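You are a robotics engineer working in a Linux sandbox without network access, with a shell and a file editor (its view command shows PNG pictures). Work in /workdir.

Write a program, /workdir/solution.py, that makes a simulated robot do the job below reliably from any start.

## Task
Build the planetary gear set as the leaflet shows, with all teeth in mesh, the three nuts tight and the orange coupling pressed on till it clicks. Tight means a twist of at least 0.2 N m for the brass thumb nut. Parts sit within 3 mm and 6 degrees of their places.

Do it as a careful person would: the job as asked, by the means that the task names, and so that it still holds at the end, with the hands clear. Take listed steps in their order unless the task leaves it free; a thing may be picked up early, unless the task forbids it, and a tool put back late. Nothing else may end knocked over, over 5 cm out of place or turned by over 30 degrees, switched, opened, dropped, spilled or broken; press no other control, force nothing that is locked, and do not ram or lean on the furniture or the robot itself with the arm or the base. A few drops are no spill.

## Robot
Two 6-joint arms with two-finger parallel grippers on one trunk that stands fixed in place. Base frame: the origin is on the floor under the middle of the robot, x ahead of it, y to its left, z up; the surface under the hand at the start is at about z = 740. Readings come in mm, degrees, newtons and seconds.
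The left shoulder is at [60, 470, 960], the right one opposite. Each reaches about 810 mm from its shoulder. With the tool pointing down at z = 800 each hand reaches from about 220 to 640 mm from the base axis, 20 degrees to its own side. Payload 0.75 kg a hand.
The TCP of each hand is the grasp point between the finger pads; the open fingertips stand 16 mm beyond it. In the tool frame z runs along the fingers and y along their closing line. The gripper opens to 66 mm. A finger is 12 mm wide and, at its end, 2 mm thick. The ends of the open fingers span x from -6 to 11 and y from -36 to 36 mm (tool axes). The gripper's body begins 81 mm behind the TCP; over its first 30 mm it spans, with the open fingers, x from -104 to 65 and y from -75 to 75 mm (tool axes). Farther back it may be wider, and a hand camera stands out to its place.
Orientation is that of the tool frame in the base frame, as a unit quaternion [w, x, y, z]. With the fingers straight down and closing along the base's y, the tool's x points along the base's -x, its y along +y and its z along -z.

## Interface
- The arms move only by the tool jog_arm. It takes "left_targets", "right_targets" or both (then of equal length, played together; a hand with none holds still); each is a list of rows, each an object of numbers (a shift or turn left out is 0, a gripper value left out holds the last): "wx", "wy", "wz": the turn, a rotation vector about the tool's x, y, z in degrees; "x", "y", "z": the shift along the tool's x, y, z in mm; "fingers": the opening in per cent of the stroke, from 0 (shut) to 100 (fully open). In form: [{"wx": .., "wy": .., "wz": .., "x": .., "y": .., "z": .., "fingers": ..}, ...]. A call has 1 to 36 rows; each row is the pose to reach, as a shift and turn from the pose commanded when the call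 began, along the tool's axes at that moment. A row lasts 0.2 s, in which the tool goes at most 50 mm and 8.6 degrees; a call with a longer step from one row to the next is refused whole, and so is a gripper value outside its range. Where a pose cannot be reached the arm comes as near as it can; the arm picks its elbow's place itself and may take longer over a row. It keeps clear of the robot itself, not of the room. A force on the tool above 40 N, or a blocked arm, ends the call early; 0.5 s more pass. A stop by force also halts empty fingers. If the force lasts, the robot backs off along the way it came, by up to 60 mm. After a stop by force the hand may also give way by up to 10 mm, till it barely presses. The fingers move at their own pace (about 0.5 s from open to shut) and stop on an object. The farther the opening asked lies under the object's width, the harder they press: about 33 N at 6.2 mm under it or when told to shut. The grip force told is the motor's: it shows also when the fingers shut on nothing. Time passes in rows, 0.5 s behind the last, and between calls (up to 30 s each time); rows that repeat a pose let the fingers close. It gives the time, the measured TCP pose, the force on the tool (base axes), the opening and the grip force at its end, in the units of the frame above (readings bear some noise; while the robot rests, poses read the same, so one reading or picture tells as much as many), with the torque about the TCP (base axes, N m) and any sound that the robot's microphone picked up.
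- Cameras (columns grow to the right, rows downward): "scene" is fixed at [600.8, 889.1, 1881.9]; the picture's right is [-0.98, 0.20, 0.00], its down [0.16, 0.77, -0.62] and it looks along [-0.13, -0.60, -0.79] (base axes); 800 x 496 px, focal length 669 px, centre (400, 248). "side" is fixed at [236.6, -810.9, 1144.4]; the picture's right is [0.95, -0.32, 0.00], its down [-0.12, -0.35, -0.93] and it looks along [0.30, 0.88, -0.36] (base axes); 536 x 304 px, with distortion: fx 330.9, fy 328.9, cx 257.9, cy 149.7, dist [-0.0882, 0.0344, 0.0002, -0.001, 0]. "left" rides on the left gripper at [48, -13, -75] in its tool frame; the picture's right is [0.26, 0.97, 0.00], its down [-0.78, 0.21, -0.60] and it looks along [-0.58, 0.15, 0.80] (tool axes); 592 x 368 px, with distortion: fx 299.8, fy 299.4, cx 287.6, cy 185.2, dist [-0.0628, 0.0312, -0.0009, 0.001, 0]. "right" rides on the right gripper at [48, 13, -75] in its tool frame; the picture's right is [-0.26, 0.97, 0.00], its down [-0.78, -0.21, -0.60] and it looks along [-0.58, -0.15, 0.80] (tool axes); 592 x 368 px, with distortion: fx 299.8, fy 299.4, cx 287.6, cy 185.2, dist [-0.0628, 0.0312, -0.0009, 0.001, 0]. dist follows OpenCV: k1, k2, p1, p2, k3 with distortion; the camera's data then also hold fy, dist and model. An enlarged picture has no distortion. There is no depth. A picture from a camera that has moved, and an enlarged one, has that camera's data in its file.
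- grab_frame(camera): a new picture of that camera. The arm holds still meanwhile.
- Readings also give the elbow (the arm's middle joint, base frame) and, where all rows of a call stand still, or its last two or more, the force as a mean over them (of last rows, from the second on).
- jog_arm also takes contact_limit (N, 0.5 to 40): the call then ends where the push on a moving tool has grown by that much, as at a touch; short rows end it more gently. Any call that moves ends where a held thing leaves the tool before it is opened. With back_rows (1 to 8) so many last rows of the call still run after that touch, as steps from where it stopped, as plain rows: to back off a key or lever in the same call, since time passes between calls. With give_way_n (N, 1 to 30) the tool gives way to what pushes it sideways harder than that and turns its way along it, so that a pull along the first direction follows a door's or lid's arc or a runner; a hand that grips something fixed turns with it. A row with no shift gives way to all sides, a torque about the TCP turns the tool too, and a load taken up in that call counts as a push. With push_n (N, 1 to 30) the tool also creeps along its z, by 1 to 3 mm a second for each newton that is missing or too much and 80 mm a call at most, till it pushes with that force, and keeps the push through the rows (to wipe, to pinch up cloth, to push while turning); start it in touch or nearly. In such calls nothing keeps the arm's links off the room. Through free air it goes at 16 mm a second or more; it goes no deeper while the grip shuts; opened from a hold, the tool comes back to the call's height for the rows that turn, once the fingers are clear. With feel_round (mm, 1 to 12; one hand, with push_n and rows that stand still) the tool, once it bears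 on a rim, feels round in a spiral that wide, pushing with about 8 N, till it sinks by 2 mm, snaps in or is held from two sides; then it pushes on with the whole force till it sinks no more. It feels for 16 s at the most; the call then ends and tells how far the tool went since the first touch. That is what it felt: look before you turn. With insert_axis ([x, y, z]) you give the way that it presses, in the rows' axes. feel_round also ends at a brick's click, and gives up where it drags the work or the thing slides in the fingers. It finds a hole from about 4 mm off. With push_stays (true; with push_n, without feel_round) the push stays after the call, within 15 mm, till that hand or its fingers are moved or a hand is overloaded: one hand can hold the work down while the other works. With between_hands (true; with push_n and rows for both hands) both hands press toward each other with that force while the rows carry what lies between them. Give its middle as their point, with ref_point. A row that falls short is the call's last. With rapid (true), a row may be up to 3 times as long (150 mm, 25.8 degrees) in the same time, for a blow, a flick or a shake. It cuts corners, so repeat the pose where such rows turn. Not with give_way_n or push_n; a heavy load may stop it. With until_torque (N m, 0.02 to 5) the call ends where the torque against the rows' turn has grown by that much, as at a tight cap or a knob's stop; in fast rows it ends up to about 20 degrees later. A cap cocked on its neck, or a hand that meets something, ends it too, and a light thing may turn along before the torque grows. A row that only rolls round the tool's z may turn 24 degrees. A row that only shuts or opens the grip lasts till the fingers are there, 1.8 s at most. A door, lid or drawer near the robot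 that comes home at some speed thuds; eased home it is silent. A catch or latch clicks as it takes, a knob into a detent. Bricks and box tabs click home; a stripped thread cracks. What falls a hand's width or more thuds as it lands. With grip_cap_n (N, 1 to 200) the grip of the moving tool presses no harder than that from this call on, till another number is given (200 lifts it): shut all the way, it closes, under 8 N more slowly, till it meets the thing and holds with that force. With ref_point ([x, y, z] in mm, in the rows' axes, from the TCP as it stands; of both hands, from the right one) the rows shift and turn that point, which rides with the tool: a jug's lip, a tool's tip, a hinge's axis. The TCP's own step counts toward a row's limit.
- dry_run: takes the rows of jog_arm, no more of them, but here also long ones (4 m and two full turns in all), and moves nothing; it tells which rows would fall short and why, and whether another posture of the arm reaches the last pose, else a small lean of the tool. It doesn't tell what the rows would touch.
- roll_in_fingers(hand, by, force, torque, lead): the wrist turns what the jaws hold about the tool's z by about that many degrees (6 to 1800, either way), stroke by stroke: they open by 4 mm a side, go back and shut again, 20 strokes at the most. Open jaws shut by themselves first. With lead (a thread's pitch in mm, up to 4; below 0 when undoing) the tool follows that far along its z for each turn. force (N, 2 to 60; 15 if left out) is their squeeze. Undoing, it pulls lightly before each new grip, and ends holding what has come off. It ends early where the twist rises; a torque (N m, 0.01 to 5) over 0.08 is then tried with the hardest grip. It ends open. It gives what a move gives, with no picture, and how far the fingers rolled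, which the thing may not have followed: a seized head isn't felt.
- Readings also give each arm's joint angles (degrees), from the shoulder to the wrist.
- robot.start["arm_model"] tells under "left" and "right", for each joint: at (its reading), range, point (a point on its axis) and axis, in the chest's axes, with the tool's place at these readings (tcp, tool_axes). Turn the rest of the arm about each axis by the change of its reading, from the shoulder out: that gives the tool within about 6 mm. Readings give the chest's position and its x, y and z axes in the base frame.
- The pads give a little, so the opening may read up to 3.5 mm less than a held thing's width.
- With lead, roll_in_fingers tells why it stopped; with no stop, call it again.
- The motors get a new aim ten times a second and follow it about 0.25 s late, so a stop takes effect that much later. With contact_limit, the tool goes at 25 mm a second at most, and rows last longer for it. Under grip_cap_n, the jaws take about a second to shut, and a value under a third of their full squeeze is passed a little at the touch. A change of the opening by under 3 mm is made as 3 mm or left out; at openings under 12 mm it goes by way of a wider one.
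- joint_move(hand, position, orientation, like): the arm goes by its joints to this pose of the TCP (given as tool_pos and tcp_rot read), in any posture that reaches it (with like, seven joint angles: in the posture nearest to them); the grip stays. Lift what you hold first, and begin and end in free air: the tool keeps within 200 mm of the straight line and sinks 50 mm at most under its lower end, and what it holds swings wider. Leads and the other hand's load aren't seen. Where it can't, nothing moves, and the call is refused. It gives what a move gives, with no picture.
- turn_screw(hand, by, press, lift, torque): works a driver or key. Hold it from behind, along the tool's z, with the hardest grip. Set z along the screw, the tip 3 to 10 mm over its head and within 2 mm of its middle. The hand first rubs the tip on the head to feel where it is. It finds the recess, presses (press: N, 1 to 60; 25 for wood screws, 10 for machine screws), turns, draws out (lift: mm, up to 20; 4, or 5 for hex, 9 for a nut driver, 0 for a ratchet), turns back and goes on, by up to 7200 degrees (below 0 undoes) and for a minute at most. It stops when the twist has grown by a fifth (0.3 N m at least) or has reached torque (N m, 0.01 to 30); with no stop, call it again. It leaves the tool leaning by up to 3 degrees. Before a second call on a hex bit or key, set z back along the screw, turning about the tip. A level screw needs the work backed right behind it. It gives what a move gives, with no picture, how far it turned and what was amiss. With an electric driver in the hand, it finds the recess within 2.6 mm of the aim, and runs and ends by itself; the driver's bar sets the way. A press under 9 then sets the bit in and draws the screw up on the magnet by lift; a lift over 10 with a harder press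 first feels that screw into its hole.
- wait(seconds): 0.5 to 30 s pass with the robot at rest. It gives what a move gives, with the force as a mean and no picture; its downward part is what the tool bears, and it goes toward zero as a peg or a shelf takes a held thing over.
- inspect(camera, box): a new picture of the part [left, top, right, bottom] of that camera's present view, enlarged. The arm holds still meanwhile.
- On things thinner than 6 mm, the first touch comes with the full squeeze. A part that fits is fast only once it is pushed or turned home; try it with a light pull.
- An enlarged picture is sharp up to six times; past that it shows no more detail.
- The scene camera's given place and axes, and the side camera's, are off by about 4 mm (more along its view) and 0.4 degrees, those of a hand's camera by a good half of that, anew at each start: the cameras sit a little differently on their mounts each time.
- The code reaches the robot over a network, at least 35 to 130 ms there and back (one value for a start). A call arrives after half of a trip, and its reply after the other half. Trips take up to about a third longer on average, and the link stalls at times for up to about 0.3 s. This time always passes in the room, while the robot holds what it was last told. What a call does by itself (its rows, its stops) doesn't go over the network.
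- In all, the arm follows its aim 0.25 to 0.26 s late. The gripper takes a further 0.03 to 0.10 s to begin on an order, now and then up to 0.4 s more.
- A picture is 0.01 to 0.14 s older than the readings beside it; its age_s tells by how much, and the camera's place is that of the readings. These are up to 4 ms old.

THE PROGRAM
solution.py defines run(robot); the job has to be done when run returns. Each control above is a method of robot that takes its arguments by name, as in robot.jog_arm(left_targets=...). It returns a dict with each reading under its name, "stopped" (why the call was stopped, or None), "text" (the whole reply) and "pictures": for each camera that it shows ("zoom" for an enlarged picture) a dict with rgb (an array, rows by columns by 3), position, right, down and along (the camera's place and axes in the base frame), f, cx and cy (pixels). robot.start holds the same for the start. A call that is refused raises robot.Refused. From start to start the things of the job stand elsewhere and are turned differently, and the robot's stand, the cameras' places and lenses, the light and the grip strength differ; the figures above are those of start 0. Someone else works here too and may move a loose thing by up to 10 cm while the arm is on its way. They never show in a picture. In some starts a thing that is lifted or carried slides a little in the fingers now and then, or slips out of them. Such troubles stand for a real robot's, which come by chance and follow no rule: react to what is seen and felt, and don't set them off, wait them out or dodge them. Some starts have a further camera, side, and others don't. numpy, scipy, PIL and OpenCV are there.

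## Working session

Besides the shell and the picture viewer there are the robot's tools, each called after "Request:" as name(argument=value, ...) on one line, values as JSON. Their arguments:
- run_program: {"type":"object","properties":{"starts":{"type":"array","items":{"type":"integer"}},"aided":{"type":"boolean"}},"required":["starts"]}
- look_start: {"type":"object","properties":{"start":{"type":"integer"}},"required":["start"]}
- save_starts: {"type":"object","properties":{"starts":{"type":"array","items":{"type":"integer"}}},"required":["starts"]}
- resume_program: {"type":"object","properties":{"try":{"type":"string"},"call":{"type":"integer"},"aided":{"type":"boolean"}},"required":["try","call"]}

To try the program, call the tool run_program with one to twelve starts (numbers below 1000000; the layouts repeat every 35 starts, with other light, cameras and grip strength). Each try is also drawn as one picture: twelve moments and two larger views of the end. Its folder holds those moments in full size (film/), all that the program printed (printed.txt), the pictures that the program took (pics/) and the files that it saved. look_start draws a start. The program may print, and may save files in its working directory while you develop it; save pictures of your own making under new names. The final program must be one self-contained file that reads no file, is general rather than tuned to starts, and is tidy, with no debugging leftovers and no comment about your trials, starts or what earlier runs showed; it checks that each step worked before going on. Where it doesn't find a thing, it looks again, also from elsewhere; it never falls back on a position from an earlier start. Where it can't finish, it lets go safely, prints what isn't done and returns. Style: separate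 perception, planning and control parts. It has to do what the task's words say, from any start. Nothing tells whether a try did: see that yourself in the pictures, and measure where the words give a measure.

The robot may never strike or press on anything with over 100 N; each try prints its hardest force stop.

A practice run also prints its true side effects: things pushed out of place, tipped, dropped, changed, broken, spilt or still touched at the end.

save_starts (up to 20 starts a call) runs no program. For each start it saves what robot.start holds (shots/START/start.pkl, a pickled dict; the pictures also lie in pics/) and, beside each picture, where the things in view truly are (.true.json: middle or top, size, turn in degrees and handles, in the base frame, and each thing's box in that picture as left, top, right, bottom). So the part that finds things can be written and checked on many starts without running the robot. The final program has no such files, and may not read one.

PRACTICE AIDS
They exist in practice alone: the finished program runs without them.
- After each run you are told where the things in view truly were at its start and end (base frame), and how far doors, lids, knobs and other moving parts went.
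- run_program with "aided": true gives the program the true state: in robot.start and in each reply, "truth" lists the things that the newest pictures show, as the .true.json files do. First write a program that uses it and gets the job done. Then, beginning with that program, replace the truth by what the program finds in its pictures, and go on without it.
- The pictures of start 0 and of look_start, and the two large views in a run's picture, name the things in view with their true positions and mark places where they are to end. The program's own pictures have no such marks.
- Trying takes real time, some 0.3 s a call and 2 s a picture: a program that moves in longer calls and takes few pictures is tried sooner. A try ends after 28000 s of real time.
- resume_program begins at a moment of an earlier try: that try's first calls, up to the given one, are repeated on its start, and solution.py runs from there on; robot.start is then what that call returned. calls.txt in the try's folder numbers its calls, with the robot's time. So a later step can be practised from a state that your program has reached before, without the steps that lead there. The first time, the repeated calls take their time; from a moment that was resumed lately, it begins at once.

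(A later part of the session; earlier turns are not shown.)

```bash
cd /workdir; cat src/j_arm.py
```

```text
# ======================================================================== control

class Arm:
    """One arm with its gripper and camera. It is told true poses, and makes up for the joints' sag and friction."""

    STIFFNESS = np.array([1.05, 4.0, 4.0, 1.0, 2.5, 0.5])        # of the joints, in N m a degree

    def __init__(self, robot, model):
        self.robot, self.model, self.side = robot, model, model.side
        start = robot.start['pictures'][self.side]
        self.lens = float(start['f']), np.array([start['cx'], start['cy']]), np.array(start['rgb'].shape[1::-1])
        self.extra_sag, self.extra_friction = np.zeros(6), np.zeros(6)
        self.note(robot.start)
        self.lose_track()

    def read_pose(self, reply):
        w, x, y, z = reply[self.side + '_tcp_rot']
        return pose(Rotation.from_quat([x, y, z, w]).as_matrix(), reply[self.side + '_tool_pos'])

    def note(self, reply):
        self.reply, self.joints = reply, solve_joints(self.side, self.read_pose(reply))
        self.width, self.force = reply[self.side + '_gripper_width'], np.array(reply[self.side + '_wrist_force'])

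    @property
    def tool(self):
        return self.model.tool(self.joints)

    def droop(self, joints):
        """How far each joint sags from its command, and how far friction makes it trail."""
        load = shoulder_load(self.side, joints)
        sag = np.array([0, 0.139 * load + 0.06, 0.35, 0, 0, 0]) + self.extra_sag
        friction = np.array([0.12, 0.315 + 0.062 * abs(load), 0.3, 0.1, 0.25, 0.15]) + self.extra_friction
        return sag, np.maximum(friction, 0.03)

    def lose_track(self, stopped=False):
        """Guesses the commanded pose after a call that changed it by itself."""
        sag = 0 if stopped else self.droop(self.joints)[0]
        self.command, self.aim, self.tracked = chain(self.side, self.joints - sag)[0], self.joints, False

    def anchor(self):
        """In free air: tells the commanded pose outright, so that it is known again."""
        if not self.tracked:
            x, y, z, w = Rotation.from_matrix(self.command[:3, :3]).as_quat()
            try:
                self.note(self.robot.joint_move(hand=self.side, position=self.command[:3, 3].tolist(),
                                                orientation=[float(w), float(x), float(y), float(z)]))
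                self.tracked = True
            except self.robot.Refused:
                pass

    def send(self, commands, opening=None, **options):
        """Plays commanded poses as rows; gives the reason if the call was stopped."""
        steps = []
        for command in commands:
            steps += between(steps[-1] if steps else self.command, command, 48, 8.3)
        for first in range(0, len(steps), 36):
            rows = [dict(zip(('x', 'y', 'z', 'wx', 'wy', 'wz'), pose_twist(inverse(self.command) @ step).tolist()))
                    for step in steps[first:first + 36]]
            if opening is not None:
                rows[0]['fingers'] = float(np.clip(100 * opening / STROKE, 0, 100))
            self.note(self.robot.jog_arm(**{self.side + '_targets': rows}, **options))
            self.command = steps[first:first + 36][-1]
            if self.reply['stopped']:
                self.lose_track(stopped=True)
                return self.reply['stopped']
        return None

    def lead_for(self, joints, force):
        """How far the joints' commands must lead for the fingertips to push with this force."""
        tool, points, axes = chain(self.side, joints)
        return np.cross(axes, apply(tool, Gripper.PINCH) - points) @ force / 1000 / self.STIFFNESS

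    def follow(self, path, free=True, forces=None, **options):
        """Takes the tool along true poses, a row each, pushing with the given forces if any.

        Moves in free air teach the arm its sag and friction.
        """
        sag, friction = self.droop(self.joints)
        last = self.joints
        way = np.clip((solve_joints(self.side, self.command) + sag - last) / friction, -1, 1)
        commands = []
        for tool, force in zip(path, itertools.repeat(np.zeros(3)) if forces is None else forces):
            goal = self.model.joints_for(tool)
            (sag, friction), lead = self.droop(goal), self.lead_for(goal, force)
            way, last = np.clip(way + (goal - last) / 0.04, -1, 1), goal
            commands.append(chain(self.side, goal - sag + lead + np.clip(way + lead / 0.07, -1, 1) * friction)[0])
        stopped = self.send(commands, **options)
        if free and forces is None and not stopped:
            miss = (self.joints - last) * (np.abs(way) > 0.99)
            scatter = np.clip(miss, -0.3, 0.3)
            self.extra_sag = np.clip(self.extra_sag + 0.3 * scatter + 0.8 * (miss - scatter), -4, 4)
            self.extra_friction = np.clip(self.extra_friction - 0.08 * scatter * way, -0.4, 0.5)
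        return stopped

    def glide(self, goal, step=12.0, **options):
        """Moves straight to a pose, slowing down toward its end."""
        start = self.tool
        near = between(goal, start, min(step, 4.0), 1.5)[0]
        return self.follow(between(start, near, step) + between(near, goal, 2.0, 0.8), **options)

    def grip(self, opening, **options):
        """Moves the fingers alone."""
        return self.send([self.command], opening, **options)

    def look(self, points=None, margin=0.1):
        """A picture from the hand's camera, enlarged round the given points."""
        focal, centre, size = self.lens
        low, high = np.zeros(2), size
        if points is not None:
            seen = apply(inverse(self.tool @ self.model.mount), points)
            pixels = np.clip(seen[:, :2] / np.maximum(seen[:, 2:], 1) * focal + centre, 0, size)
            low, high = pixels.min(0), pixels.max(0)
        box = size * np.clip(np.max((high - low) / size) * (1 + 2 * margin), 1 / 6, 1)
        corner = np.clip((low + high - box) / 2, 0, size - box)
        reply = self.robot.inspect(camera=self.side, box=[int(v) for v in np.r_[corner, corner + box]])
        picture = Picture(reply['pictures']['zoom'], self.model, self.width)
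        self.joints = picture.joints
        return picture
```

```bash
cd /workdir; cat src/k_hand.py
```

```text
class Mishap(Exception):
    """A step did not go as planned."""


class Hand(Arm):
    """What an arm does with the things on the bench: look at them, take them, carry them and set them down."""

    def __init__(self, robot, model, bench):
        super().__init__(robot, model)
        self.bench, self.partner, self.parked = bench, None, False
        self.held, self.hold, self.origin, self.idle_sag = None, None, None, self.extra_sag

    def stopped(self, reason):
        """Passes on why a call was stopped, unless the part has left the fingers."""
        if self.held and self.width < self.held.kind.grip[0] - 5.5:
            thing, self.held, self.extra_sag = self.held, None, self.idle_sag
            self.bench.lose(thing, (self.tool @ self.hold)[:3, 3])
            raise Mishap(f'the {thing.kind.name} slipped out of the fingers')
        return reason

    def rise(self, height, step=8.0, **options):
        goal = within_reach(self.model, shifted(self.tool, UP * height), self.held.kind.weight if self.held else 0.0)
        return self.stopped(self.follow(between(self.tool, goal, step), free=False, **options))

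    def ease(self):
        """Takes the push off whatever the hand bears on."""
        self.follow([self.tool] * 2, free=False)

    def go(self, goal, opening=None):
        for _ in range(3):
            self.anchor()
            if not self.stopped(self.follow(route(self.model, self.tool, goal, self.bench, self.held, self.hold), opening=opening)):
                return
            self.rise(20)
        raise Mishap(f'the {self.side} arm was stopped on its way')

    def park(self):
        if not self.parked:
            heading = -10 * np.sign(SHOULDERS[self.side][1])
            self.go(pose(leaning(heading), SHOULDERS[self.side] + polar(270, heading, 20)), STROKE)
            self.parked = True

    def travel(self, goal, opening=None):
        self.partner.park()
        self.parked = False
        self.go(goal, opening)

    def view(self, point, distance, *manner):
        """Brings the camera to look at a point; tells whether the arm can."""
        tool = viewpoint(self.model, point, distance, *manner)
        if tool is not None:
            self.travel(tool, STROKE)
        return tool is not None

    def scan(self):
        """Takes a wide picture, and a closer one of each patch in it that no known thing accounts for."""
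        bench, wide, tried = self.bench, self.look(), []

        def worth_a_look(patch):
            return (likely_kinds(patch, bench.missing()) and not bench.table.was_dismissed(patch)
                    and all(np.linalg.norm(patch.spot - old.spot) > 6 or patch.area < 0.7 * old.area for old in tried))

        while patch := next(filter(worth_a_look, strange_patches(wide, bench.things)), None):
            tried.append(patch)
            close = self.look(ball(patch.spot, patch.radius + 22), 0.0)
            if thing := identify(bench, wide, close, patch, likely_kinds(patch, bench.missing())):
                bench.add(thing)
            else:
                bench.table.dismissed.append(patch)
        bench.table.note(wide, bench.things)

    def hover(self, thing, grasp):
        """Goes over a thing with open fingers; gives a picture of it."""
        rise = max(45.0, 25 + min(thing.kind.height, 71) - thing.kind.grip[1])
        obstacles = np.vstack([self.bench.obstacles(), self.bench.table.clutter])
        self.travel(hover_pose(self.model, grasp_pose(thing.kind, thing.pose, *grasp[1:]), rise, obstacles), STROKE)
        return self.look(np.vstack([thing.bounds, ball(thing.position, 30)]), 0.15)

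    def close_on(self, thing, grasp):
        """Comes down round a thing from over it and grips it."""
        kind, tool = thing.kind, grasp_pose(thing.kind, thing.pose, *grasp[1:])
        opening = min(STROKE, kind.grip[0] + 12)
        over = shifted(tool, UP * max(13 + min(kind.height, 71) - kind.grip[1], self.tool[2, 3] - tool[2, 3] - 25))
        stopped = self.follow(between(self.tool, within_reach(self.model, over), 8), opening=opening) or self.glide(tool, 8)
        if not stopped and 1.6 < np.linalg.norm((self.tool - tool)[:3, 3]) < 5:
            self.follow([tool] * 2)
        if not stopped and np.linalg.norm((self.tool - tool)[:3, 3]) < 4:
            self.hold, self.origin, self.idle_sag = inverse(self.tool) @ thing.pose, thing.pose, self.extra_sag
            self.grip(0)
            if abs(self.width - kind.grip[0] + 0.7) < 3.5:
                if not grasp.side:
                    self.hold[1, 3] -= apply(self.hold, [0, 0, kind.grip[1]])[1]
                return
            self.grip(opening)
        self.rise(45)
        raise Mishap(f'the fingers missed the {kind.name}')

    def find_again(self, thing, grasp):
        """Looks at a part from over it, and makes sure that it still stands where it did."""
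        fit = self.bench.see_loose(self.hover(thing, grasp), thing)
        if fit.score < 0.5:
            self.bench.lose(thing, thing.position)
            raise Mishap(f'the {thing.kind.name} is not where it was')
        thing.pose = fit.pose

    def take(self, thing, grasp):
        self.find_again(thing, grasp)
        self.close_on(thing, grasp)
        self.held = thing
        self.stopped(self.glide(within_reach(self.model, shifted(self.tool, UP * 35), thing.kind.weight), 8))
        self.see_held()

    def see_held(self):
        """Measures how the part sits in the fingers."""
        self.held.pose = self.tool @ self.hold
        picture = self.look(self.held.bounds, 0.15)
        fit = self.bench.see_held(picture, self.held, self.hold)
        if fit.score > 0.35:
            self.hold = inverse(picture.tool) @ fit.pose
        self.held.pose = picture.tool @ self.hold

    def over(self, goal, height):
        """The tool's pose that holds the part at this height over its goal."""
        return shifted(goal, UP * height) @ inverse(self.hold)

    def offset(self, goal):
        """The twist from the goal to the part in the fingers."""
        return pose_twist(inverse(goal) @ self.tool @ self.hold)

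    def sink(self, goal, height, step=2.0):
        return self.stopped(self.follow(between(self.tool, self.over(goal, height), step, 1.0), free=False))

    def let_go(self, spare):
        """Opens the fingers a little and draws them off the part that they held."""
        thing, self.held, self.extra_sag = self.held, None, self.idle_sag
        thing.pose = self.tool @ self.hold
        self.ease()
        self.grip(thing.kind.grip[0] + spare)
        self.rise(min(thing.kind.height, 71) - thing.kind.grip[1] + 25, 5.0)
        self.anchor()

    def set_down(self, goal):
        thing = self.held
        self.travel(self.over(goal, 25))
        self.see_held()
        self.sink(goal, 6, 5.0)
        self.sink(goal, -3)
        self.let_go(10)
        thing.pose = pose(aligning(thing.pose[:3, 2], goal[:3, 2]) @ thing.pose[:3, :3], [*thing.position[:2], goal[2, 3]])

    def carry(self, move):
        self.take(move.thing, move.grasp)
        self.set_down(move.goal)

    def pull(self, thing, shift):
        """Draws the thing in the fingers over the table, leaning into its friction bit by bit."""
        start, way, lead = self.tool, unit(shift), np.zeros(6)
        for _ in range(int(np.linalg.norm(shift) / 6) + 12):
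            done = (self.tool - start)[:3, 3] @ way
            left = np.linalg.norm(shift) - done
            if left < 4 or self.width < thing.kind.grip[0] - 5:
                break
            aim = self.model.joints_for(shifted(start, way * (done + min(left, 14))))
            if self.send(between(self.command, chain(self.side, aim - self.droop(aim)[0] + lead)[0], 7, 2)):
                lead = np.zeros(6)
            else:
                lead = lead + 0.6 * (aim - self.joints)
        self.held = thing
        self.let_go(12)
        thing.pose = upright([*thing.position[:2], TABLE], yaw_of(thing.pose))


class Builder(Hand):
    """A hand that also puts parts into the housing."""

    def see_goal(self, goal):
        """The place for the held part, as a new picture shows it."""
        picture = self.look()
        self.held.pose = picture.tool @ self.hold
        self.bench.see_assembly(picture)
        return self.bench.slot_near(self.held.kind, goal)

    def line_up(self, goal, height):
        """Brings the part straight over its place, no lower than this height; gives that place."""
        for round_ in range(4):
            goal = self.see_goal(goal)
            offset = self.offset(goal)
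            if not self.held.kind.period:
                goal, offset[5] = goal @ pose(about_z(offset[5])), 0.0
            if np.linalg.norm(offset[:2]) < 0.8 + 0.15 * round_ and np.abs(offset[3:]).max() < 0.7:
                break
            self.stopped(self.follow(between(self.tool, self.over(goal, np.clip(offset[2] - 1, height - 1.5, height + 2)), 1.5, 0.7)))
        return goal

    def work_in(self, goal, width, force):
        """Presses the part lightly on what it caught on, and circles till it finds its way."""
        height = self.offset(goal)[2]
        path = [goal @ upright(polar(width * min(1, step / 3, (16 - step) / 3), 45 * step, height)) for step in range(17)]
        forces = [-UP * force * min(1, (step + 1) / 2) for step in range(17)]
        self.stopped(self.follow([place @ inverse(self.hold) for place in path], forces=forces))
        self.see_held()

    def pass_catch(self, goal, catch):
        """Lowers the part past a height at which it may catch; gives its goal, which a gear may have turned."""
        low, past = max(catch - 7, -3), max(catch - 4, 1.8)
        self.sink(goal, low)
        for width, force, angle in ((1.5, 4, 12), (3.0, 6, -6), (3.0, 9, -12), (1.5, 9, 18)):
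            if self.offset(goal)[2] < past:
                return goal
            if self.held.kind is SUN and self.offset(goal)[2] < 16.5:
                self.sink(goal, catch + 3)
                goal = goal @ pose(about_z(angle))
                self.stopped(self.follow(between(self.tool, self.over(goal, catch + 3), 2, 4), free=False))
            else:
                self.work_in(goal, width, force)
            self.sink(goal, low)
        if self.offset(goal)[2] < past:
            return goal
        raise Mishap(f'the {self.held.kind.name} caught on its way in')

    def lower(self, goal):
        for catch in self.held.kind.catches:
            if self.offset(goal)[2] > catch + 12:
                self.stopped(self.glide(self.over(goal, catch + 6), 4, free=False))
                goal = self.line_up(goal, catch + 5)
            goal = self.pass_catch(goal, catch)
        height = math.inf
        while 1.5 < self.offset(goal)[2] < height - 2:
            height = self.offset(goal)[2]
            self.sink(goal, max(height - 12, -3))
        return goal

    def press_home(self, goal):
        """Pushes the coupling on till it clicks."""
        for force in (8, 14, 20, 26):
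            tool = self.over(goal, self.offset(goal)[2])
            self.stopped(self.follow([tool] * 4, forces=[-UP * force * share for share in (0.7, 0.85, 1, 1)]))
            if any(sound in self.reply.get('heard', '') for sound in ('snap', 'click')):
                return

    def roll(self, angle, step, opening, **options):
        """Sets the fingers, then turns the hand about its own axis."""
        count = math.ceil(abs(angle) / step)
        rows = [{'fingers': 100 * opening / STROKE}] + [{'wz': angle * (row + 1) / count} for row in range(count)]
        self.note(self.robot.jog_arm(**{self.side + '_targets': rows}, **options))
        self.command = self.command @ pose(about_z(angle))
        if self.reply['stopped']:
            self.lose_track(stopped=True)
            self.ease()
        return self.reply['stopped']

    def take_new_hold(self, nut, goal):
        """Lets go of the nut, turns back and centres the fingers on it; gives its height over its seat."""
        self.roll(-158 - solve_joints(self.side, self.command)[5], 23.9, 34)
        self.bench.see_assembly(self.look())
        goal = self.bench.slot_near(NUT, goal)
        fit = self.bench.see_mounted(self.look(apply(goal, ball(UP * 12, 22))), nut, goal)
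        offset = pose_twist(inverse(goal) @ fit.pose)
        if fit.score < 0.6 or np.linalg.norm(offset[:2]) > 2.5:
            raise Mishap('the nut is not on its stud')
        nut.pose = fit.pose
        middle = goal[:3, 3] + UP * (offset[2] + NUT.grip[1] + TIP - 0.5)
        if np.linalg.norm(self.tool[:3, 3] - middle) > 1.8:
            self.follow(between(self.tool, pose(aligning(self.tool[:3, 2], -UP) @ self.tool[:3, :3], middle), 1.5), free=False)
        return offset[2]

    def screw_down(self, nut, goal):
        """Runs the nut down its stud with a light grip, then tightens it slowly with a firm one."""
        self.held, self.extra_sag = None, self.idle_sag
        self.ease()
        self.roll(158 - solve_joints(self.side, self.command)[5], 23.9, 22.5)
        heights = [self.take_new_hold(nut, goal)]
        while heights[-1] > 0.85:
            if len(heights) > 3 and heights[-4] - heights[-1] < 0.6:
                raise Mishap('the nut does not run down its stud')
            self.roll(min(316, (heights[-1] - 0.6) * 360 / THREAD_PITCH), 23.9, 22.5)
            heights.append(self.take_new_hold(nut, goal))
        for _ in range(4):
            if self.roll(155, 4.5, 0, until_torque=0.2) or self.roll(145, 4.5, 0, until_torque=0.2):
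                torques = []
                while len(torques) < 6 and (len(torques) < 3 or max(torques) < NUT_TORQUE):
                    self.roll(2.5, 3, 0)
                    torques.append(self.reply[self.side + '_torque'][2])
                self.ease()
                if max(torques) >= NUT_TORQUE:
                    return
            self.take_new_hold(nut, goal)
        raise Mishap('the nut does not come tight')

    def inspect_mounted(self, thing, goal):
        """Steps back from a part that was let go in the housing, and makes sure that it sits in its place."""
        self.rise(40, 14, opening=STROKE)
        for swing in (-30, 30, None):
            self.bench.see_assembly(self.look(self.bench.housing.bounds), learn=True)
            goal = self.bench.slot_near(thing.kind, goal)
            picture = self.look(apply(goal, thing.kind.bounds), 0.3)
            self.bench.see_assembly(picture)
            goal = self.bench.slot_near(thing.kind, goal)
            fit = self.bench.see_mounted(picture, thing, goal)
            offset = pose_twist(inverse(goal) @ fit.pose)
            if fit.score > 0.45 and np.abs(offset[:3]).max() < 2 and np.linalg.norm(offset[3:5]) < 4:
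                thing.pose = upright([*fit.pose[:2, 3], goal[2, 3]], yaw_of(fit.pose))
                return self.bench.set_mounted(thing)
            if swing:
                self.view(goal[:3, 3], 220, 12, swing)
        if fit.score > 0.45:
            thing.pose = fit.pose
        else:
            self.bench.lose(thing, goal[:3, 3])
        raise Mishap(f'the {thing.kind.name} does not sit in its place')

    def mount(self, move):
        thing, kind = move.thing, move.thing.kind
        self.take(thing, move.grasp)
        self.travel(self.over(move.goal, kind.catches[0] + 7))
        self.see_held()
        goal = self.lower(self.line_up(move.goal, kind.catches[0] + 3))
        if kind is COUPLING:
            self.press_home(goal)
        if kind is NUT:
            try:
                self.screw_down(thing, goal)
            finally:
                self.grip(34)
                self.rise(45, 6)
                self.anchor()
                self.roll(-solve_joints(self.side, self.command)[5], 23.9, STROKE)
        else:
            self.let_go(6)
        self.inspect_mounted(thing, goal)
```

```bash
cd /workdir; cat src/l_job.py
```

```text
# ======================================================================== the job

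class Unfinished(Exception):
    """The job cannot go on."""


class Job:
    """The order of the work, and what to do when a step fails."""

    CALIBRATION_VIEWS = [(260, 20, 35, 30, 0), (260, 10, -35, -30, 0), (230, 0, 0, 50, -15), (230, 0, 0, -50, 15), (250, 35, 0, 0, 0)]

    def __init__(self, robot):
        models = [ArmModel(side) for side in ('left', 'right')]
        self.bench = Bench(models)
        self.hands = [Builder(robot, model, self.bench) for model in models]
        self.hands[0].partner, self.hands[1].partner = self.hands[::-1]
        self.builder = None

    def sight_housing(self, hand, aims):
        """Searches for the housing round these points; gives a picture of it and its fit."""
        for aim, swing in itertools.product(aims, (0, 25)):
            for _ in range(2):
                if not hand.view(np.array([*aim[:2], TABLE + 20]), 340, 0, swing):
                    break
                picture = hand.look()
                spots = [picture.on_level(picture.pixels(patch.spot), TABLE + 25) for patch in green_patches(picture)[:3]]
                fits = [fit_housing(picture, upright([*spot[:2], TABLE]), 55) for spot in spots]
                if not fits:
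                    break
                fit = max(fits, key=merit_of)
                if fit.score > 0.62 and fit.count > 200:
                    return picture, fit
                aim = spots[0]
        raise Unfinished('the housing was not found')

    def calibrate(self, hand):
        """Measures the housing from several sides, which tells the errors of the arm and its camera."""
        bench = self.bench
        aims = [(500, 90), (500, -150), (500, 300)]
        picture, fit = self.sight_housing(hand, [bench.housing.position] + aims if bench.housing else aims)
        if not bench.housing:
            bench.place_housing(fit.pose)
        bench.learn(picture, fit)
        for manner in self.CALIBRATION_VIEWS:
            if hand.view(bench.housing.position + UP * 50, *manner):
                picture = hand.look(ball(bench.housing.position + UP * 45, 95), 0.12)
                fit = fit_housing(picture, bench.housing.pose, 35, (-4, 0, 4))
                if fit.score > 0.55 and fit.count > 150:
                    bench.learn(picture, fit)

    def survey(self, hand, distance, patience, sought=None):
        """Looks over the table on this arm's side, each time from where most of it is still unseen.

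        What known things hide is looked at as often as patience tells. The survey ends when all of the sought kinds are found.
        """
        table, sign = self.bench.table, np.sign(SHOULDERS[hand.side][1])
        share = TableMap.WORK_AREA & (sign * TableMap.CELLS[..., 1] > -20)
        if hand.width < STROKE - 2:
            hand.park()
        wide = hand.look()
        views = [(view, table.would_search(wide, view @ hand.model.mount) & share) for view in survey_views(hand.model, distance)]
        while sought is None or set(sought) & set(self.bench.missing()):
            wanted = ~table.searched & (table.looks < patience)
            gains = np.array([np.sum(cells & wanted) * TableMap.CELL ** 2 for _, cells in views])
            if gains.max() < (1500 if sought else 7000):
                break
            ways = [np.abs(hand.model.joints_for(view) - hand.joints).max() for view, _ in views]
            hand.travel(views[int(np.argmax(gains / np.add(ways, 150)))][0], STROKE)
            hand.scan()

    def set_up(self):
        for hand in self.hands:
            hand.park()
        for hand in self.hands:
            self.calibrate(hand)
            self.survey(hand, 380, 1)
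        self.bench.table.conclude(self.bench.things)
        for hand in self.hands[::-1]:
            if self.bench.missing():
                self.survey(hand, 330, 2, self.bench.missing())
        self.bench.table.conclude(self.bench.things)
        self.builder = choose_builder(self.hands, self.bench)

    def search(self, kind):
        """Looks for a part: first round where one was lost, then over the whole table."""
        bench = self.bench
        bench.table.search_anew()
        for spot, distance, swing in [(spot, *manner) for spot in bench.lost for manner in ((330, 0), (300, 40), (300, -40))]:
            hand = min(self.hands, key=lambda hand: reach_of(hand.side, spot) - 60 * (not hand.parked))
            if kind in bench.missing() and hand.view(np.array([*spot[:2], TABLE]), distance, -6, swing):
                hand.scan()
        bench.lost = []
        for distance in (380, 270):
            bench.table.search_anew()
            for hand in sorted(self.hands, key=lambda hand: hand.parked):
                if kind in bench.missing():
                    self.survey(hand, distance, 2, [kind])
        if not bench.loose(kind):
            raise Unfinished(f'no {kind.name} was found')

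    def find_housing_again(self, hand):
        bench = self.bench
        for swing in (25, -25):
            hand.view(bench.housing.position + UP * 50, 260, 0, swing)
            picture = hand.look(bench.housing.bounds, 0.15)
            fit = fit_housing(picture, bench.housing.pose, 30, range(-30, 31, 4))
            if fit.score < 0.55:
                picture, fit = self.sight_housing(hand, [bench.housing.position])
            if swing > 0:
                bench.place_housing(fit.pose)
            bench.learn(picture, fit)

    def drag(self, plan):
        hand, thing, shift = plan.arm, plan.thing, plan.goal[:3, 3] - plan.thing.position
        if thing is self.bench.housing:
            if self.bench.see_assembly(hand.hover(thing, plan.grasp)).score < 0.4:
                return self.find_housing_again(hand)
        else:
            hand.find_again(thing, plan.grasp)
        hand.close_on(thing, plan.grasp)
        hand.pull(thing, shift)
        if thing is self.bench.housing:
            self.find_housing_again(hand)

    def perform(self, plan):
        """Carries a plan out, or first takes one part out of its way."""
        if plan.blockers:
            name = plan.thing.kind.name
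            plan = cheapest(plan_clearing(self.hands, self.builder, self.bench, blocker, plan.ground) for blocker in plan.blockers)
            if not plan:
                raise Unfinished(f'there is no room to move the {name}')
        {'mount': plan.arm.mount, 'carry': plan.arm.carry, 'drag': self.drag}[plan.action](plan)

    def bring_housing(self):
        """Takes a step toward having the housing where the builder reaches all of it; tells whether it is there."""
        plan = plan_housing(self.hands, self.builder, self.bench)
        if not plan:
            raise Unfinished('the housing cannot be brought within reach')
        if plan.action:
            self.perform(plan)
        return not plan.action

    def advance(self, kind):
        """Takes a step toward having all parts of a kind mounted; tells whether they are."""
        bench = self.bench
        if len(bench.mounted(kind)) == kind.count:
            return True
        if not bench.loose(kind) or bench.lost and kind in bench.missing():
            self.search(kind)
        things = [thing for thing in bench.loose(kind) if bench.in_housing(thing)] or bench.loose(kind)
        plan = plan_part(self.hands, self.builder, bench, things)
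        if not plan:
            raise Unfinished(f'the {kind.name} cannot be taken')
        self.perform(plan)
        return False

    def put_back(self):
        """Sets whatever a hand still holds down where it came from."""
        for hand in self.hands:
            if hand.held:
                hand.rise(hand.held.kind.catches[0] + 12, 4)
                hand.set_down(hand.origin)

    def pursue(self, step, most):
        """Repeats a step till it tells that it is done."""
        for _ in range(most):
            try:
                self.put_back()
                if step():
                    return
            except Mishap as mishap:
                print(f'Trying again: {mishap}.')
        raise Unfinished('a step failed too often')

    def build(self):
        if not self.builder:
            self.set_up()
        if self.bench.mounted() == [self.bench.housing]:
            self.pursue(self.bring_housing, 16)
        for kind in LEAFLET:
            self.pursue(functools.partial(self.advance, kind), 8 + 4 * kind.count)

    def finish(self):
        """Lets go safely and takes the hands out of the way."""
        for step in [self.put_back] + [hand.park for hand in sorted(self.hands, key=lambda hand: hand.parked)]:
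            try:
                step()
            except Mishap as mishap:
                print(f'While letting go, {mishap}.')


def run(robot):
    job = Job(robot)
    try:
        job.build()
    except (Unfinished, Mishap, robot.Refused) as trouble:
        print(f'Stopping: {trouble}.')
    job.finish()
    left = [kind.name for kind in LEAFLET if len(job.bench.mounted(kind)) < kind.count]
    print('Not mounted: ' + ', '.join(left) + '.' if left else 'The gear set is built.')
```

```bash
cd /workdir; cat src/a_geometry.py src/b_kinematics.py src/d_parts.py
```

```text
"""Builds the planetary gear set with two soft arms and their hand cameras.

Parts of the file: geometry, the parts' shapes, perception, planning, control, and the job itself.
Lengths are in mm and angles in degrees unless a name says otherwise. A pose is a 4 x 4 matrix.
"""
import collections
import copy
import functools
import itertools
import math

import cv2
import numpy as np
from scipy.spatial import ConvexHull, cKDTree
from scipy.spatial.transform import Rotation

cv2.setNumThreads(1)

# ======================================================================== geometry

UP = np.array([0.0, 0.0, 1.0])


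def turn(vector):
    """Rotation matrix of a rotation vector given in degrees."""
    return cv2.Rodrigues(np.radians(np.asarray(vector, float)))[0]


def turn_vector(matrix):
    """Rotation vector, in degrees, of a rotation matrix."""
    return Rotation.from_matrix(matrix).as_rotvec(degrees=True)


def about_x(angle):
    return turn([angle, 0, 0])


def about_y(angle):
    return turn([0, angle, 0])


def about_z(angle):
    return turn([0, 0, angle])


def pose(rotation=None, position=(0, 0, 0)):
    matrix = np.eye(4)
    if rotation is not None:
        matrix[:3, :3] = rotation
    matrix[:3, 3] = position
    return matrix


def inverse(matrix):
    return pose(matrix[:3, :3].T, -matrix[:3, :3].T @ matrix[:3, 3])


def apply(matrix, points):
    return np.asarray(points, float) @ matrix[:3, :3].T + matrix[:3, 3]


def shifted(matrix, by):
    return pose(matrix[:3, :3], matrix[:3, 3] + by)


def twist_pose(twist):
    """Pose of a shift and a rotation vector, given as six numbers."""
    return pose(turn(twist[3:]), twist[:3])


def pose_twist(matrix):
    return np.r_[matrix[:3, 3], turn_vector(matrix[:3, :3])]


def unit(vector):
    vector = np.asarray(vector, float)
    return vector / max(np.linalg.norm(vector), 1e-9)


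def polar(radius, angle, z=0.0):
    return np.array([radius * math.cos(math.radians(angle)), radius * math.sin(math.radians(angle)), z])


def bearing_of(vector):
    return math.degrees(math.atan2(vector[1], vector[0]))


def yaw_of(matrix):
    return bearing_of(matrix[:3, 0])


def wrap(angle, period=360.0):
    return (angle + period / 2) % period - period / 2


def angle_between(a, b):
    return math.degrees(math.acos(np.clip(unit(a) @ unit(b), -1, 1)))


def aligning(a, b):
    """The smallest rotation that takes direction a to direction b."""
    return turn(unit(np.cross(a, b)) * angle_between(a, b))


def upright(position, yaw=0.0):
    return pose(about_z(yaw), position)


def ball(centre, radius):
    """Six points that span a ball."""
    return centre + radius * np.vstack([np.eye(3), -np.eye(3)])


def gaps_to(outline, points):
    """How far each of the points lies outside the convex hull of an outline, seen from above."""
    planes = ConvexHull(outline[:, :2]).equations
    return (points[..., :2] @ planes[:, :2].T + planes[:, 2]).max(-1)


def between(start, end, step=30.0, swing=6.0):
    """Poses from start to end, at most step and swing apart."""
    shift, rotation = end[:3, 3] - start[:3, 3], turn_vector(end[:3, :3] @ start[:3, :3].T)
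    count = max(1, math.ceil(np.linalg.norm(shift) / step), math.ceil(np.linalg.norm(rotation) / swing))
    return [pose(turn(rotation * k) @ start[:3, :3], start[:3, 3] + shift * k) for k in np.arange(1, count + 1) / count]


# ======================================================================== the arms' geometry

TABLE = 740.0
DOWN = np.diag([-1.0, 1.0, -1.0])                  # the tool with its fingers straight down
POINTING = np.array([[0, 0, 1.0], [0, 1, 0], [-1, 0, 0]])
SHOULDERS = {'left': np.array([60.0, 470.0, 960.0]), 'right': np.array([60.0, -470.0, 960.0])}
UPPER_ARM, FOREARM, HAND = np.array([59.55, 0.0, 300.0]), 300.0, 199.73
JOINT_LOW, JOINT_HIGH = np.array([-150, -90, 19, -120, 9, -165]), np.array([150, 69, 150, 120, 122, 165])
MOUNTS = {'left': twist_pose([47.79, -12.69, -74.18, -31.146, -23.974, 72.444]),      # the cameras, in the tool's frame
          'right': twist_pose([47.63, 12.66, -75.35, -25.665, -33.362, 100.802])}
STROKE, TIP = 66.0, 16.0                           # the gripper's opening; the fingertips beyond the TCP


def chain(side, joints):
    """The tool's pose at these joint angles, and a point on each joint's axis with its direction."""
    shoulder, waist = SHOULDERS[side], about_z(joints[0])
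    upper = waist @ about_y(joints[1])
    elbow = shoulder + upper @ UPPER_ARM
    fore = upper @ about_y(joints[2] - 90) @ about_x(joints[3])
    wrist = elbow + fore[:, 0] * FOREARM
    hand = fore @ about_y(joints[4]) @ about_x(joints[5])
    points = np.array([shoulder, shoulder, elbow, elbow, wrist, wrist])
    axes = np.array([UP, waist[:, 1], waist[:, 1], fore[:, 0], fore[:, 1], hand[:, 0]])
    return pose(hand @ POINTING, wrist + hand[:, 0] * HAND), points, axes


def solve_joints(side, tool):
    """Joint angles for a pose of the tool; beyond the arm's reach, those of the stretched arm."""
    x, y, z = tool[:3, 3] - tool[:3, 2] * HAND - SHOULDERS[side]
    upper, bend = math.hypot(*UPPER_ARM), math.atan2(UPPER_ARM[0], UPPER_ARM[2])
    span = min(max(math.hypot(x, y, z), 20.0), upper + FOREARM - 1e-6)
    lift = math.acos((upper ** 2 + span ** 2 - FOREARM ** 2) / (2 * upper * span)) + math.atan2(z, math.hypot(x, y))
    inner = math.acos((upper ** 2 + FOREARM ** 2 - span ** 2) / (2 * upper * FOREARM))
    arm = np.degrees([math.atan2(y, x), math.pi / 2 - bend - lift, math.pi - inner + bend])
    m = (about_z(arm[0]) @ about_y(arm[1] + arm[2] - 90)).T @ tool[:3, :3] @ POINTING.T
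    wrist = [math.atan2(m[1, 0], -m[2, 0]), math.acos(min(max(m[0, 0], -1), 1)), math.atan2(m[0, 1], m[0, 2])]
    return np.r_[arm, np.degrees(wrist)]


def within_limits(joints):
    return bool(np.all(joints > JOINT_LOW) and np.all(joints < JOINT_HIGH))


def shoulder_load(side, joints, weight=0.0):
    """The torque, in N m, with which the arm and a weight in its hand bear on the shoulder."""
    tool, points, _ = chain(side, joints)
    return np.array([points[2], points[4], tool[:3, 3]] - points[0]) @ polar(1, joints[0]) @ [9.2, 12.5, weight] / 1000


def leaning(heading, lean=0.0):
    """The tool with its camera's side away from heading and its fingers leaning toward heading."""
    return about_z(heading) @ about_y(-lean) @ DOWN


def twists_at(frame, points, axes):
    """Twists, in this frame, of turning by one degree about each of the axes."""
    shifts = np.radians(np.cross(axes, frame[:3, 3] - points))
    return np.hstack([shifts @ frame[:3, :3], axes @ frame[:3, :3]]).T


def twists_from(frame, other):
    """The matrix that takes a small twist in the other frame to the same motion in this frame."""
    shifts = np.vstack([frame[:3, :3].T @ other[:3, :3], np.zeros((3, 3))])
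    return np.hstack([shifts, twists_at(frame, other[:3, 3], other[:3, :3].T)])


class ArmModel:
    """Where an arm's tool and camera truly are: errors of its base, its joints' zeros and its camera's mount."""

    SPREAD = np.array([5, 5, 2, 0.4, 0.4, 0.4, 1, 1, 1.5, 3, 3, 3, 2, 2, 2, 0.25, 0.25, 0.25])

    def __init__(self, side):
        self.side = side
        self.adopt(np.zeros(18))

    def adopt(self, errors):
        shoulder = pose(position=SHOULDERS[self.side])
        self.errors, self.zeros = errors, errors[6:12]
        self.base = shoulder @ twist_pose(errors[:6]) @ inverse(shoulder)
        self.mount = MOUNTS[self.side] @ twist_pose(errors[12:])

    def tool(self, joints):
        return self.base @ chain(self.side, joints + self.zeros)[0]

    def joints_for(self, tool):
        return solve_joints(self.side, inverse(self.base) @ tool) - self.zeros

    def reaches(self, tool):
        return within_limits(solve_joints(self.side, inverse(self.base) @ tool)) and within_limits(self.joints_for(tool))

    def sensitivity(self, joints, frame):
        """How each error moves the camera, as twists in the given frame."""
        tool, points, axes = chain(self.side, joints + self.zeros)
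        return np.hstack([twists_from(frame, pose(position=SHOULDERS[self.side])),
                          twists_at(frame, apply(self.base, points), axes @ self.base[:3, :3].T),
                          twists_from(frame, self.base @ tool @ self.mount)])


STUDS = [polar(66, angle)[:2] for angle in (60, 180, 300)]
PIN_HOLES = [polar(30, angle)[:2] for angle in (0, 120, 240)]


def eared_disc(low, high, bore=0.0, hole=3.35):
    """The outline that housing, ring gear and cover share: a round wall with an ear for each stud."""
    shape = Shape().solid(56, low, high, bore=bore)
    for stud in STUDS:
        angle = bearing_of(stud)
        shape.arc(56, high, start=angle + 12, end=angle + 108, count=20)
        shape.arc(9.9, high, stud, angle - 90, angle + 90, count=8).arc(hole, high, stud, count=8)
        shape.solid(10, low, high, stud, bore=hole).solid(6.5, low, high, stud * 56 / 66)
    return shape


def housing_shape():
    shape = eared_disc(0, 53.9, bore=46, hole=3).post(56, 14, 51, count=4)
    shape.arc(46, 53.9, count=60).arcs((46, 30.1), (21.4, 34.7), (25.7, 35.8), count=24).solid(25.7, 30, 35.8, bore=21.6)
    shape.slab(-88, 80, -80, 80, 12)
    for stud in STUDS:
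        shape.post(3, 57, 97, stud, count=8).arc(1.95, 101, stud, count=6).solid(3, 54, 101, stud)
    return shape


def spider(shape, hub, end, low, high):
    """Adds the three arms of the carrier or its top."""
    for hole in PIN_HOLES:
        along = pose(about_z(bearing_of(hole)))
        for side in (-end, end):
            shape.line(apply(along, [hub, side, high]), apply(along, [27, side, high]), count=5)
        shape.solid(end, low, high, hole * 0.5).solid(end - 2, low, high, hole * 0.6)
    return shape


def carrier_shape():
    shape = Shape().arcs((4, 44.1), (6, 41), (10, 24.7), count=18).post(6, 26, 40, count=4)
    shape.solid(6, 25, 41).solid(4, 41, 44.1).solid(10, 0, 24.7).solid(16, 10, 15.2)
    for hole in PIN_HOLES:
        shape.arc(5.15, 22.1, hole, count=12).arc(6.2, 23.1, hole, count=12).arc(10.05, 22.7, hole, count=20)
        shape.post(10, 11, 21, hole, count=3).solid(10, 10, 22.7, hole, bore=6.2)
    return spider(shape, 15, 9.5, 10, 15.2)


def carrier_top_shape():
    shape = Shape().arcs((9.5, 9.2), (15.05, 8.9), (9.5, 0.5), count=28).solid(15, 0, 8.9, bore=9.5)
    for hole in PIN_HOLES:
        angle = bearing_of(hole)
        shape.arc(5.45, 3.7, hole, count=16).arc(9.5, 3.7, hole, angle - 90, angle + 90, count=12)
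        shape.solid(9.5, 0, 3.7, hole, bore=5.45)
        along = pose(about_z(angle))
        for side in (-9.5, 9.5):
            shape.line(apply(along, [14, side, 3.7]), apply(along, [30, side, 3.7]), count=5)
        shape.solid(7.5, 0, 3.7, hole * 0.57)
    return shape


def bearing_shape(bore, radius, height, seal):
    shape = Shape().arcs((bore + 0.75, height), (seal[0], height), (seal[1], height), (radius - 1.05, height))
    shape.arcs((radius, height - 1), (radius, 0.9), (bore, 0.9), count=24).post(radius, 2, height - 2, count=3)
    return shape.solid(radius, 0.9, height - 1, bore=bore)


def pin_shape():
    return Shape().arcs((3.55, 33), (5, 30.8), (5, 1.5), count=24).post(5, 3, 29, count=10).solid(5, 1.5, 30.8).solid(3.55, 0, 33)


def bush_shape():
    shape = Shape().arcs((5.35, 17.1), (7.2, 16.6), (11, 1.6)).post(7.2, 3, 15, count=5)
    return shape.solid(7.2, 0, 16.6, bore=5.3).solid(11, 0, 1.6, bore=7)


def planet_shape():
    shape = Shape().arcs((8.25, 15.2), (12.4, 15.2), count=40).arc(7.45, 1.7, count=16)
    return shape.solid(12.4, 0, 15.2, bore=7.6).solid(17, 0, 12, bore=13)


def ring_shape():
    return eared_disc(0, 18, bore=47.4).arc(47.4, 18, count=60).solid(48, 0, 15, bore=43.6)


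def sun_shape():
    shape = Shape().arcs((3.1, 70.9), (4.7, 68.6), (6.4, 59.8), (7.4, 58.4), (8.5, 20.8), count=20).arc(12.4, 15.1, count=40)
    shape.post(7.4, 23, 57, count=8).solid(3.1, 68, 70.9).solid(4.7, 58, 68.6).solid(7.4, 20, 58.4).solid(8.5, 15, 20.8)
    return shape.solid(12.4, 0, 15.1).solid(17, 0, 12, bore=13)


def cover_shape():
    shape = eared_disc(0, 19.3).arcs((8.95, 27.2), (17.7, 31.2), (22.9, 31.6)).arc(23, 19.4, count=20)
    return shape.solid(23, 19, 31.6, bore=17.8).solid(18, 19, 27.2, bore=9)


def nut_shape():
    shape = Shape().arcs((3.35, 15), (12, 15), count=36).post(12.9, 2, 13, count=4)
    return shape.solid(12.9, 1, 14, bore=3.3).solid(12, 0, 15, bore=3.3)


def coupling_shape():
    shape = Shape().arcs((16.75, 29), (18.75, 27), (18.75, 17), count=40).post(18.75, 18, 26, count=3)
    return shape.solid(16.75, 27, 29).solid(18.75, 17, 27).solid(11, 0, 17)


def parts_block_shape():
    shape = Shape().slab(-107.5, 107.5, -26, 26, 16).arc(10.4, 16, (50.3, 0), count=16)
    for x in (-87.5, -53.5, -19.5):
        shape.arc(5.4, 16, (x, 0), count=10)
    return shape


class Kind:
    """A kind of thing.

    grip: the width that the fingers hold and the height of their tips on the part;
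    seat: the height of its foot in the housing;
    catches: the heights over its seat at which it may catch on its way down;
    period: the turn after which it looks the same (0 for round parts); weight: in newtons;
    hue: the logarithms of red and of blue over green on its top, counted from the table's.
    """

    def __init__(self, name, shape, grip=None, seat=0.0, catches=(), period=0, count=1, weight=0.8, hue=(-0.13, 0.25)):
        self.name, self.shape, self.grip, self.seat, self.catches = name, shape, grip, seat, catches
        self.period, self.count, self.weight, self.hue = period, count, weight, hue
        self.radius, self.height = float(np.linalg.norm(shape.crown[:, :2], axis=1).max()), float(shape.crown[:, 2].max())
        self.bounds = np.array([polar(self.radius, angle, z) for angle in range(0, 360, 45) for z in (0, self.height)])


HOUSING = Kind('gear housing', housing_shape(), (10, 42), period=360, weight=0)
PARTS_BLOCK = Kind('parts block', parts_block_shape(), period=360, hue=(-0.5, 0.5))
LARGE_BEARING = Kind('large bearing', bearing_shape(10, 21, 12, (13.3, 17.8)), (42, 6.5), 30, (5.8,))
CARRIER = Kind('planet carrier', carrier_shape(), (12, 29), 31, (11,), period=120, weight=1.9)
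PIN = Kind('planet pin', pin_shape(), (10, 20), 46.5, (7.6,), count=3)
BUSH = Kind('bronze bush', bush_shape(), (14.4, 7), 54.2, (25,), count=3, hue=(0.17, -0.35))
PLANET = Kind('planet gear', planet_shape(), (33, 4), 56, (23, 15.4), count=3)
RING = Kind('ring gear', ring_shape(), (12, 5), 54, (47, 17.5), period=120, weight=5.8)
SUN = Kind('sun gear shaft', sun_shape(), (14.8, 34), 55.4, (18.8, 15), weight=1.8)
CARRIER_TOP = Kind('carrier top', carrier_top_shape(), (30, 4.2), 71.4, (55, 7.7), period=120)
COVER = Kind('housing cover', cover_shape(), (46, 22), 71.5, (40, 29), period=120, weight=3.4, hue=(-0.38, 0.12))
SMALL_BEARING = Kind('small bearing', bearing_shape(7.5, 17.5, 11, (10.55, 14.65)), (35, 5.3), 99.2, (28, 17), hue=(0.55, 0.03))
NUT = Kind('thumb nut', nut_shape(), (25.5, 4), 90.9, (12.5,), count=3, hue=(0.06, -0.55))
COUPLING = Kind('orange coupling', coupling_shape(), (37.5, 17), 114.4, (12.2,), hue=(0.22, -0.12))
LEAFLET = [LARGE_BEARING, CARRIER, PIN, BUSH, PLANET, RING, SUN, CARRIER_TOP, COVER, SMALL_BEARING, NUT, COUPLING]
THREAD_PITCH = 1.0
NUT_TORQUE = 0.3                                    # N m as read, of which the wrist's own friction takes up to 0.08


class Thing:
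    """One part, where it was last seen."""

    def __init__(self, kind, placed):
        self.kind, self.pose, self.mounted = kind, placed, False

    def gap_to(self, point):
        """How far, seen from above, a point lies from this thing."""
        return float(np.linalg.norm(self.crown[:, :2] - point[:2], axis=1).min())

    @property
    def position(self):
        return self.pose[:3, 3]

    @property
    def crown(self):
        return apply(self.pose, self.kind.shape.crown)

    @property
    def bounds(self):
        return apply(self.pose, self.kind.bounds)
```

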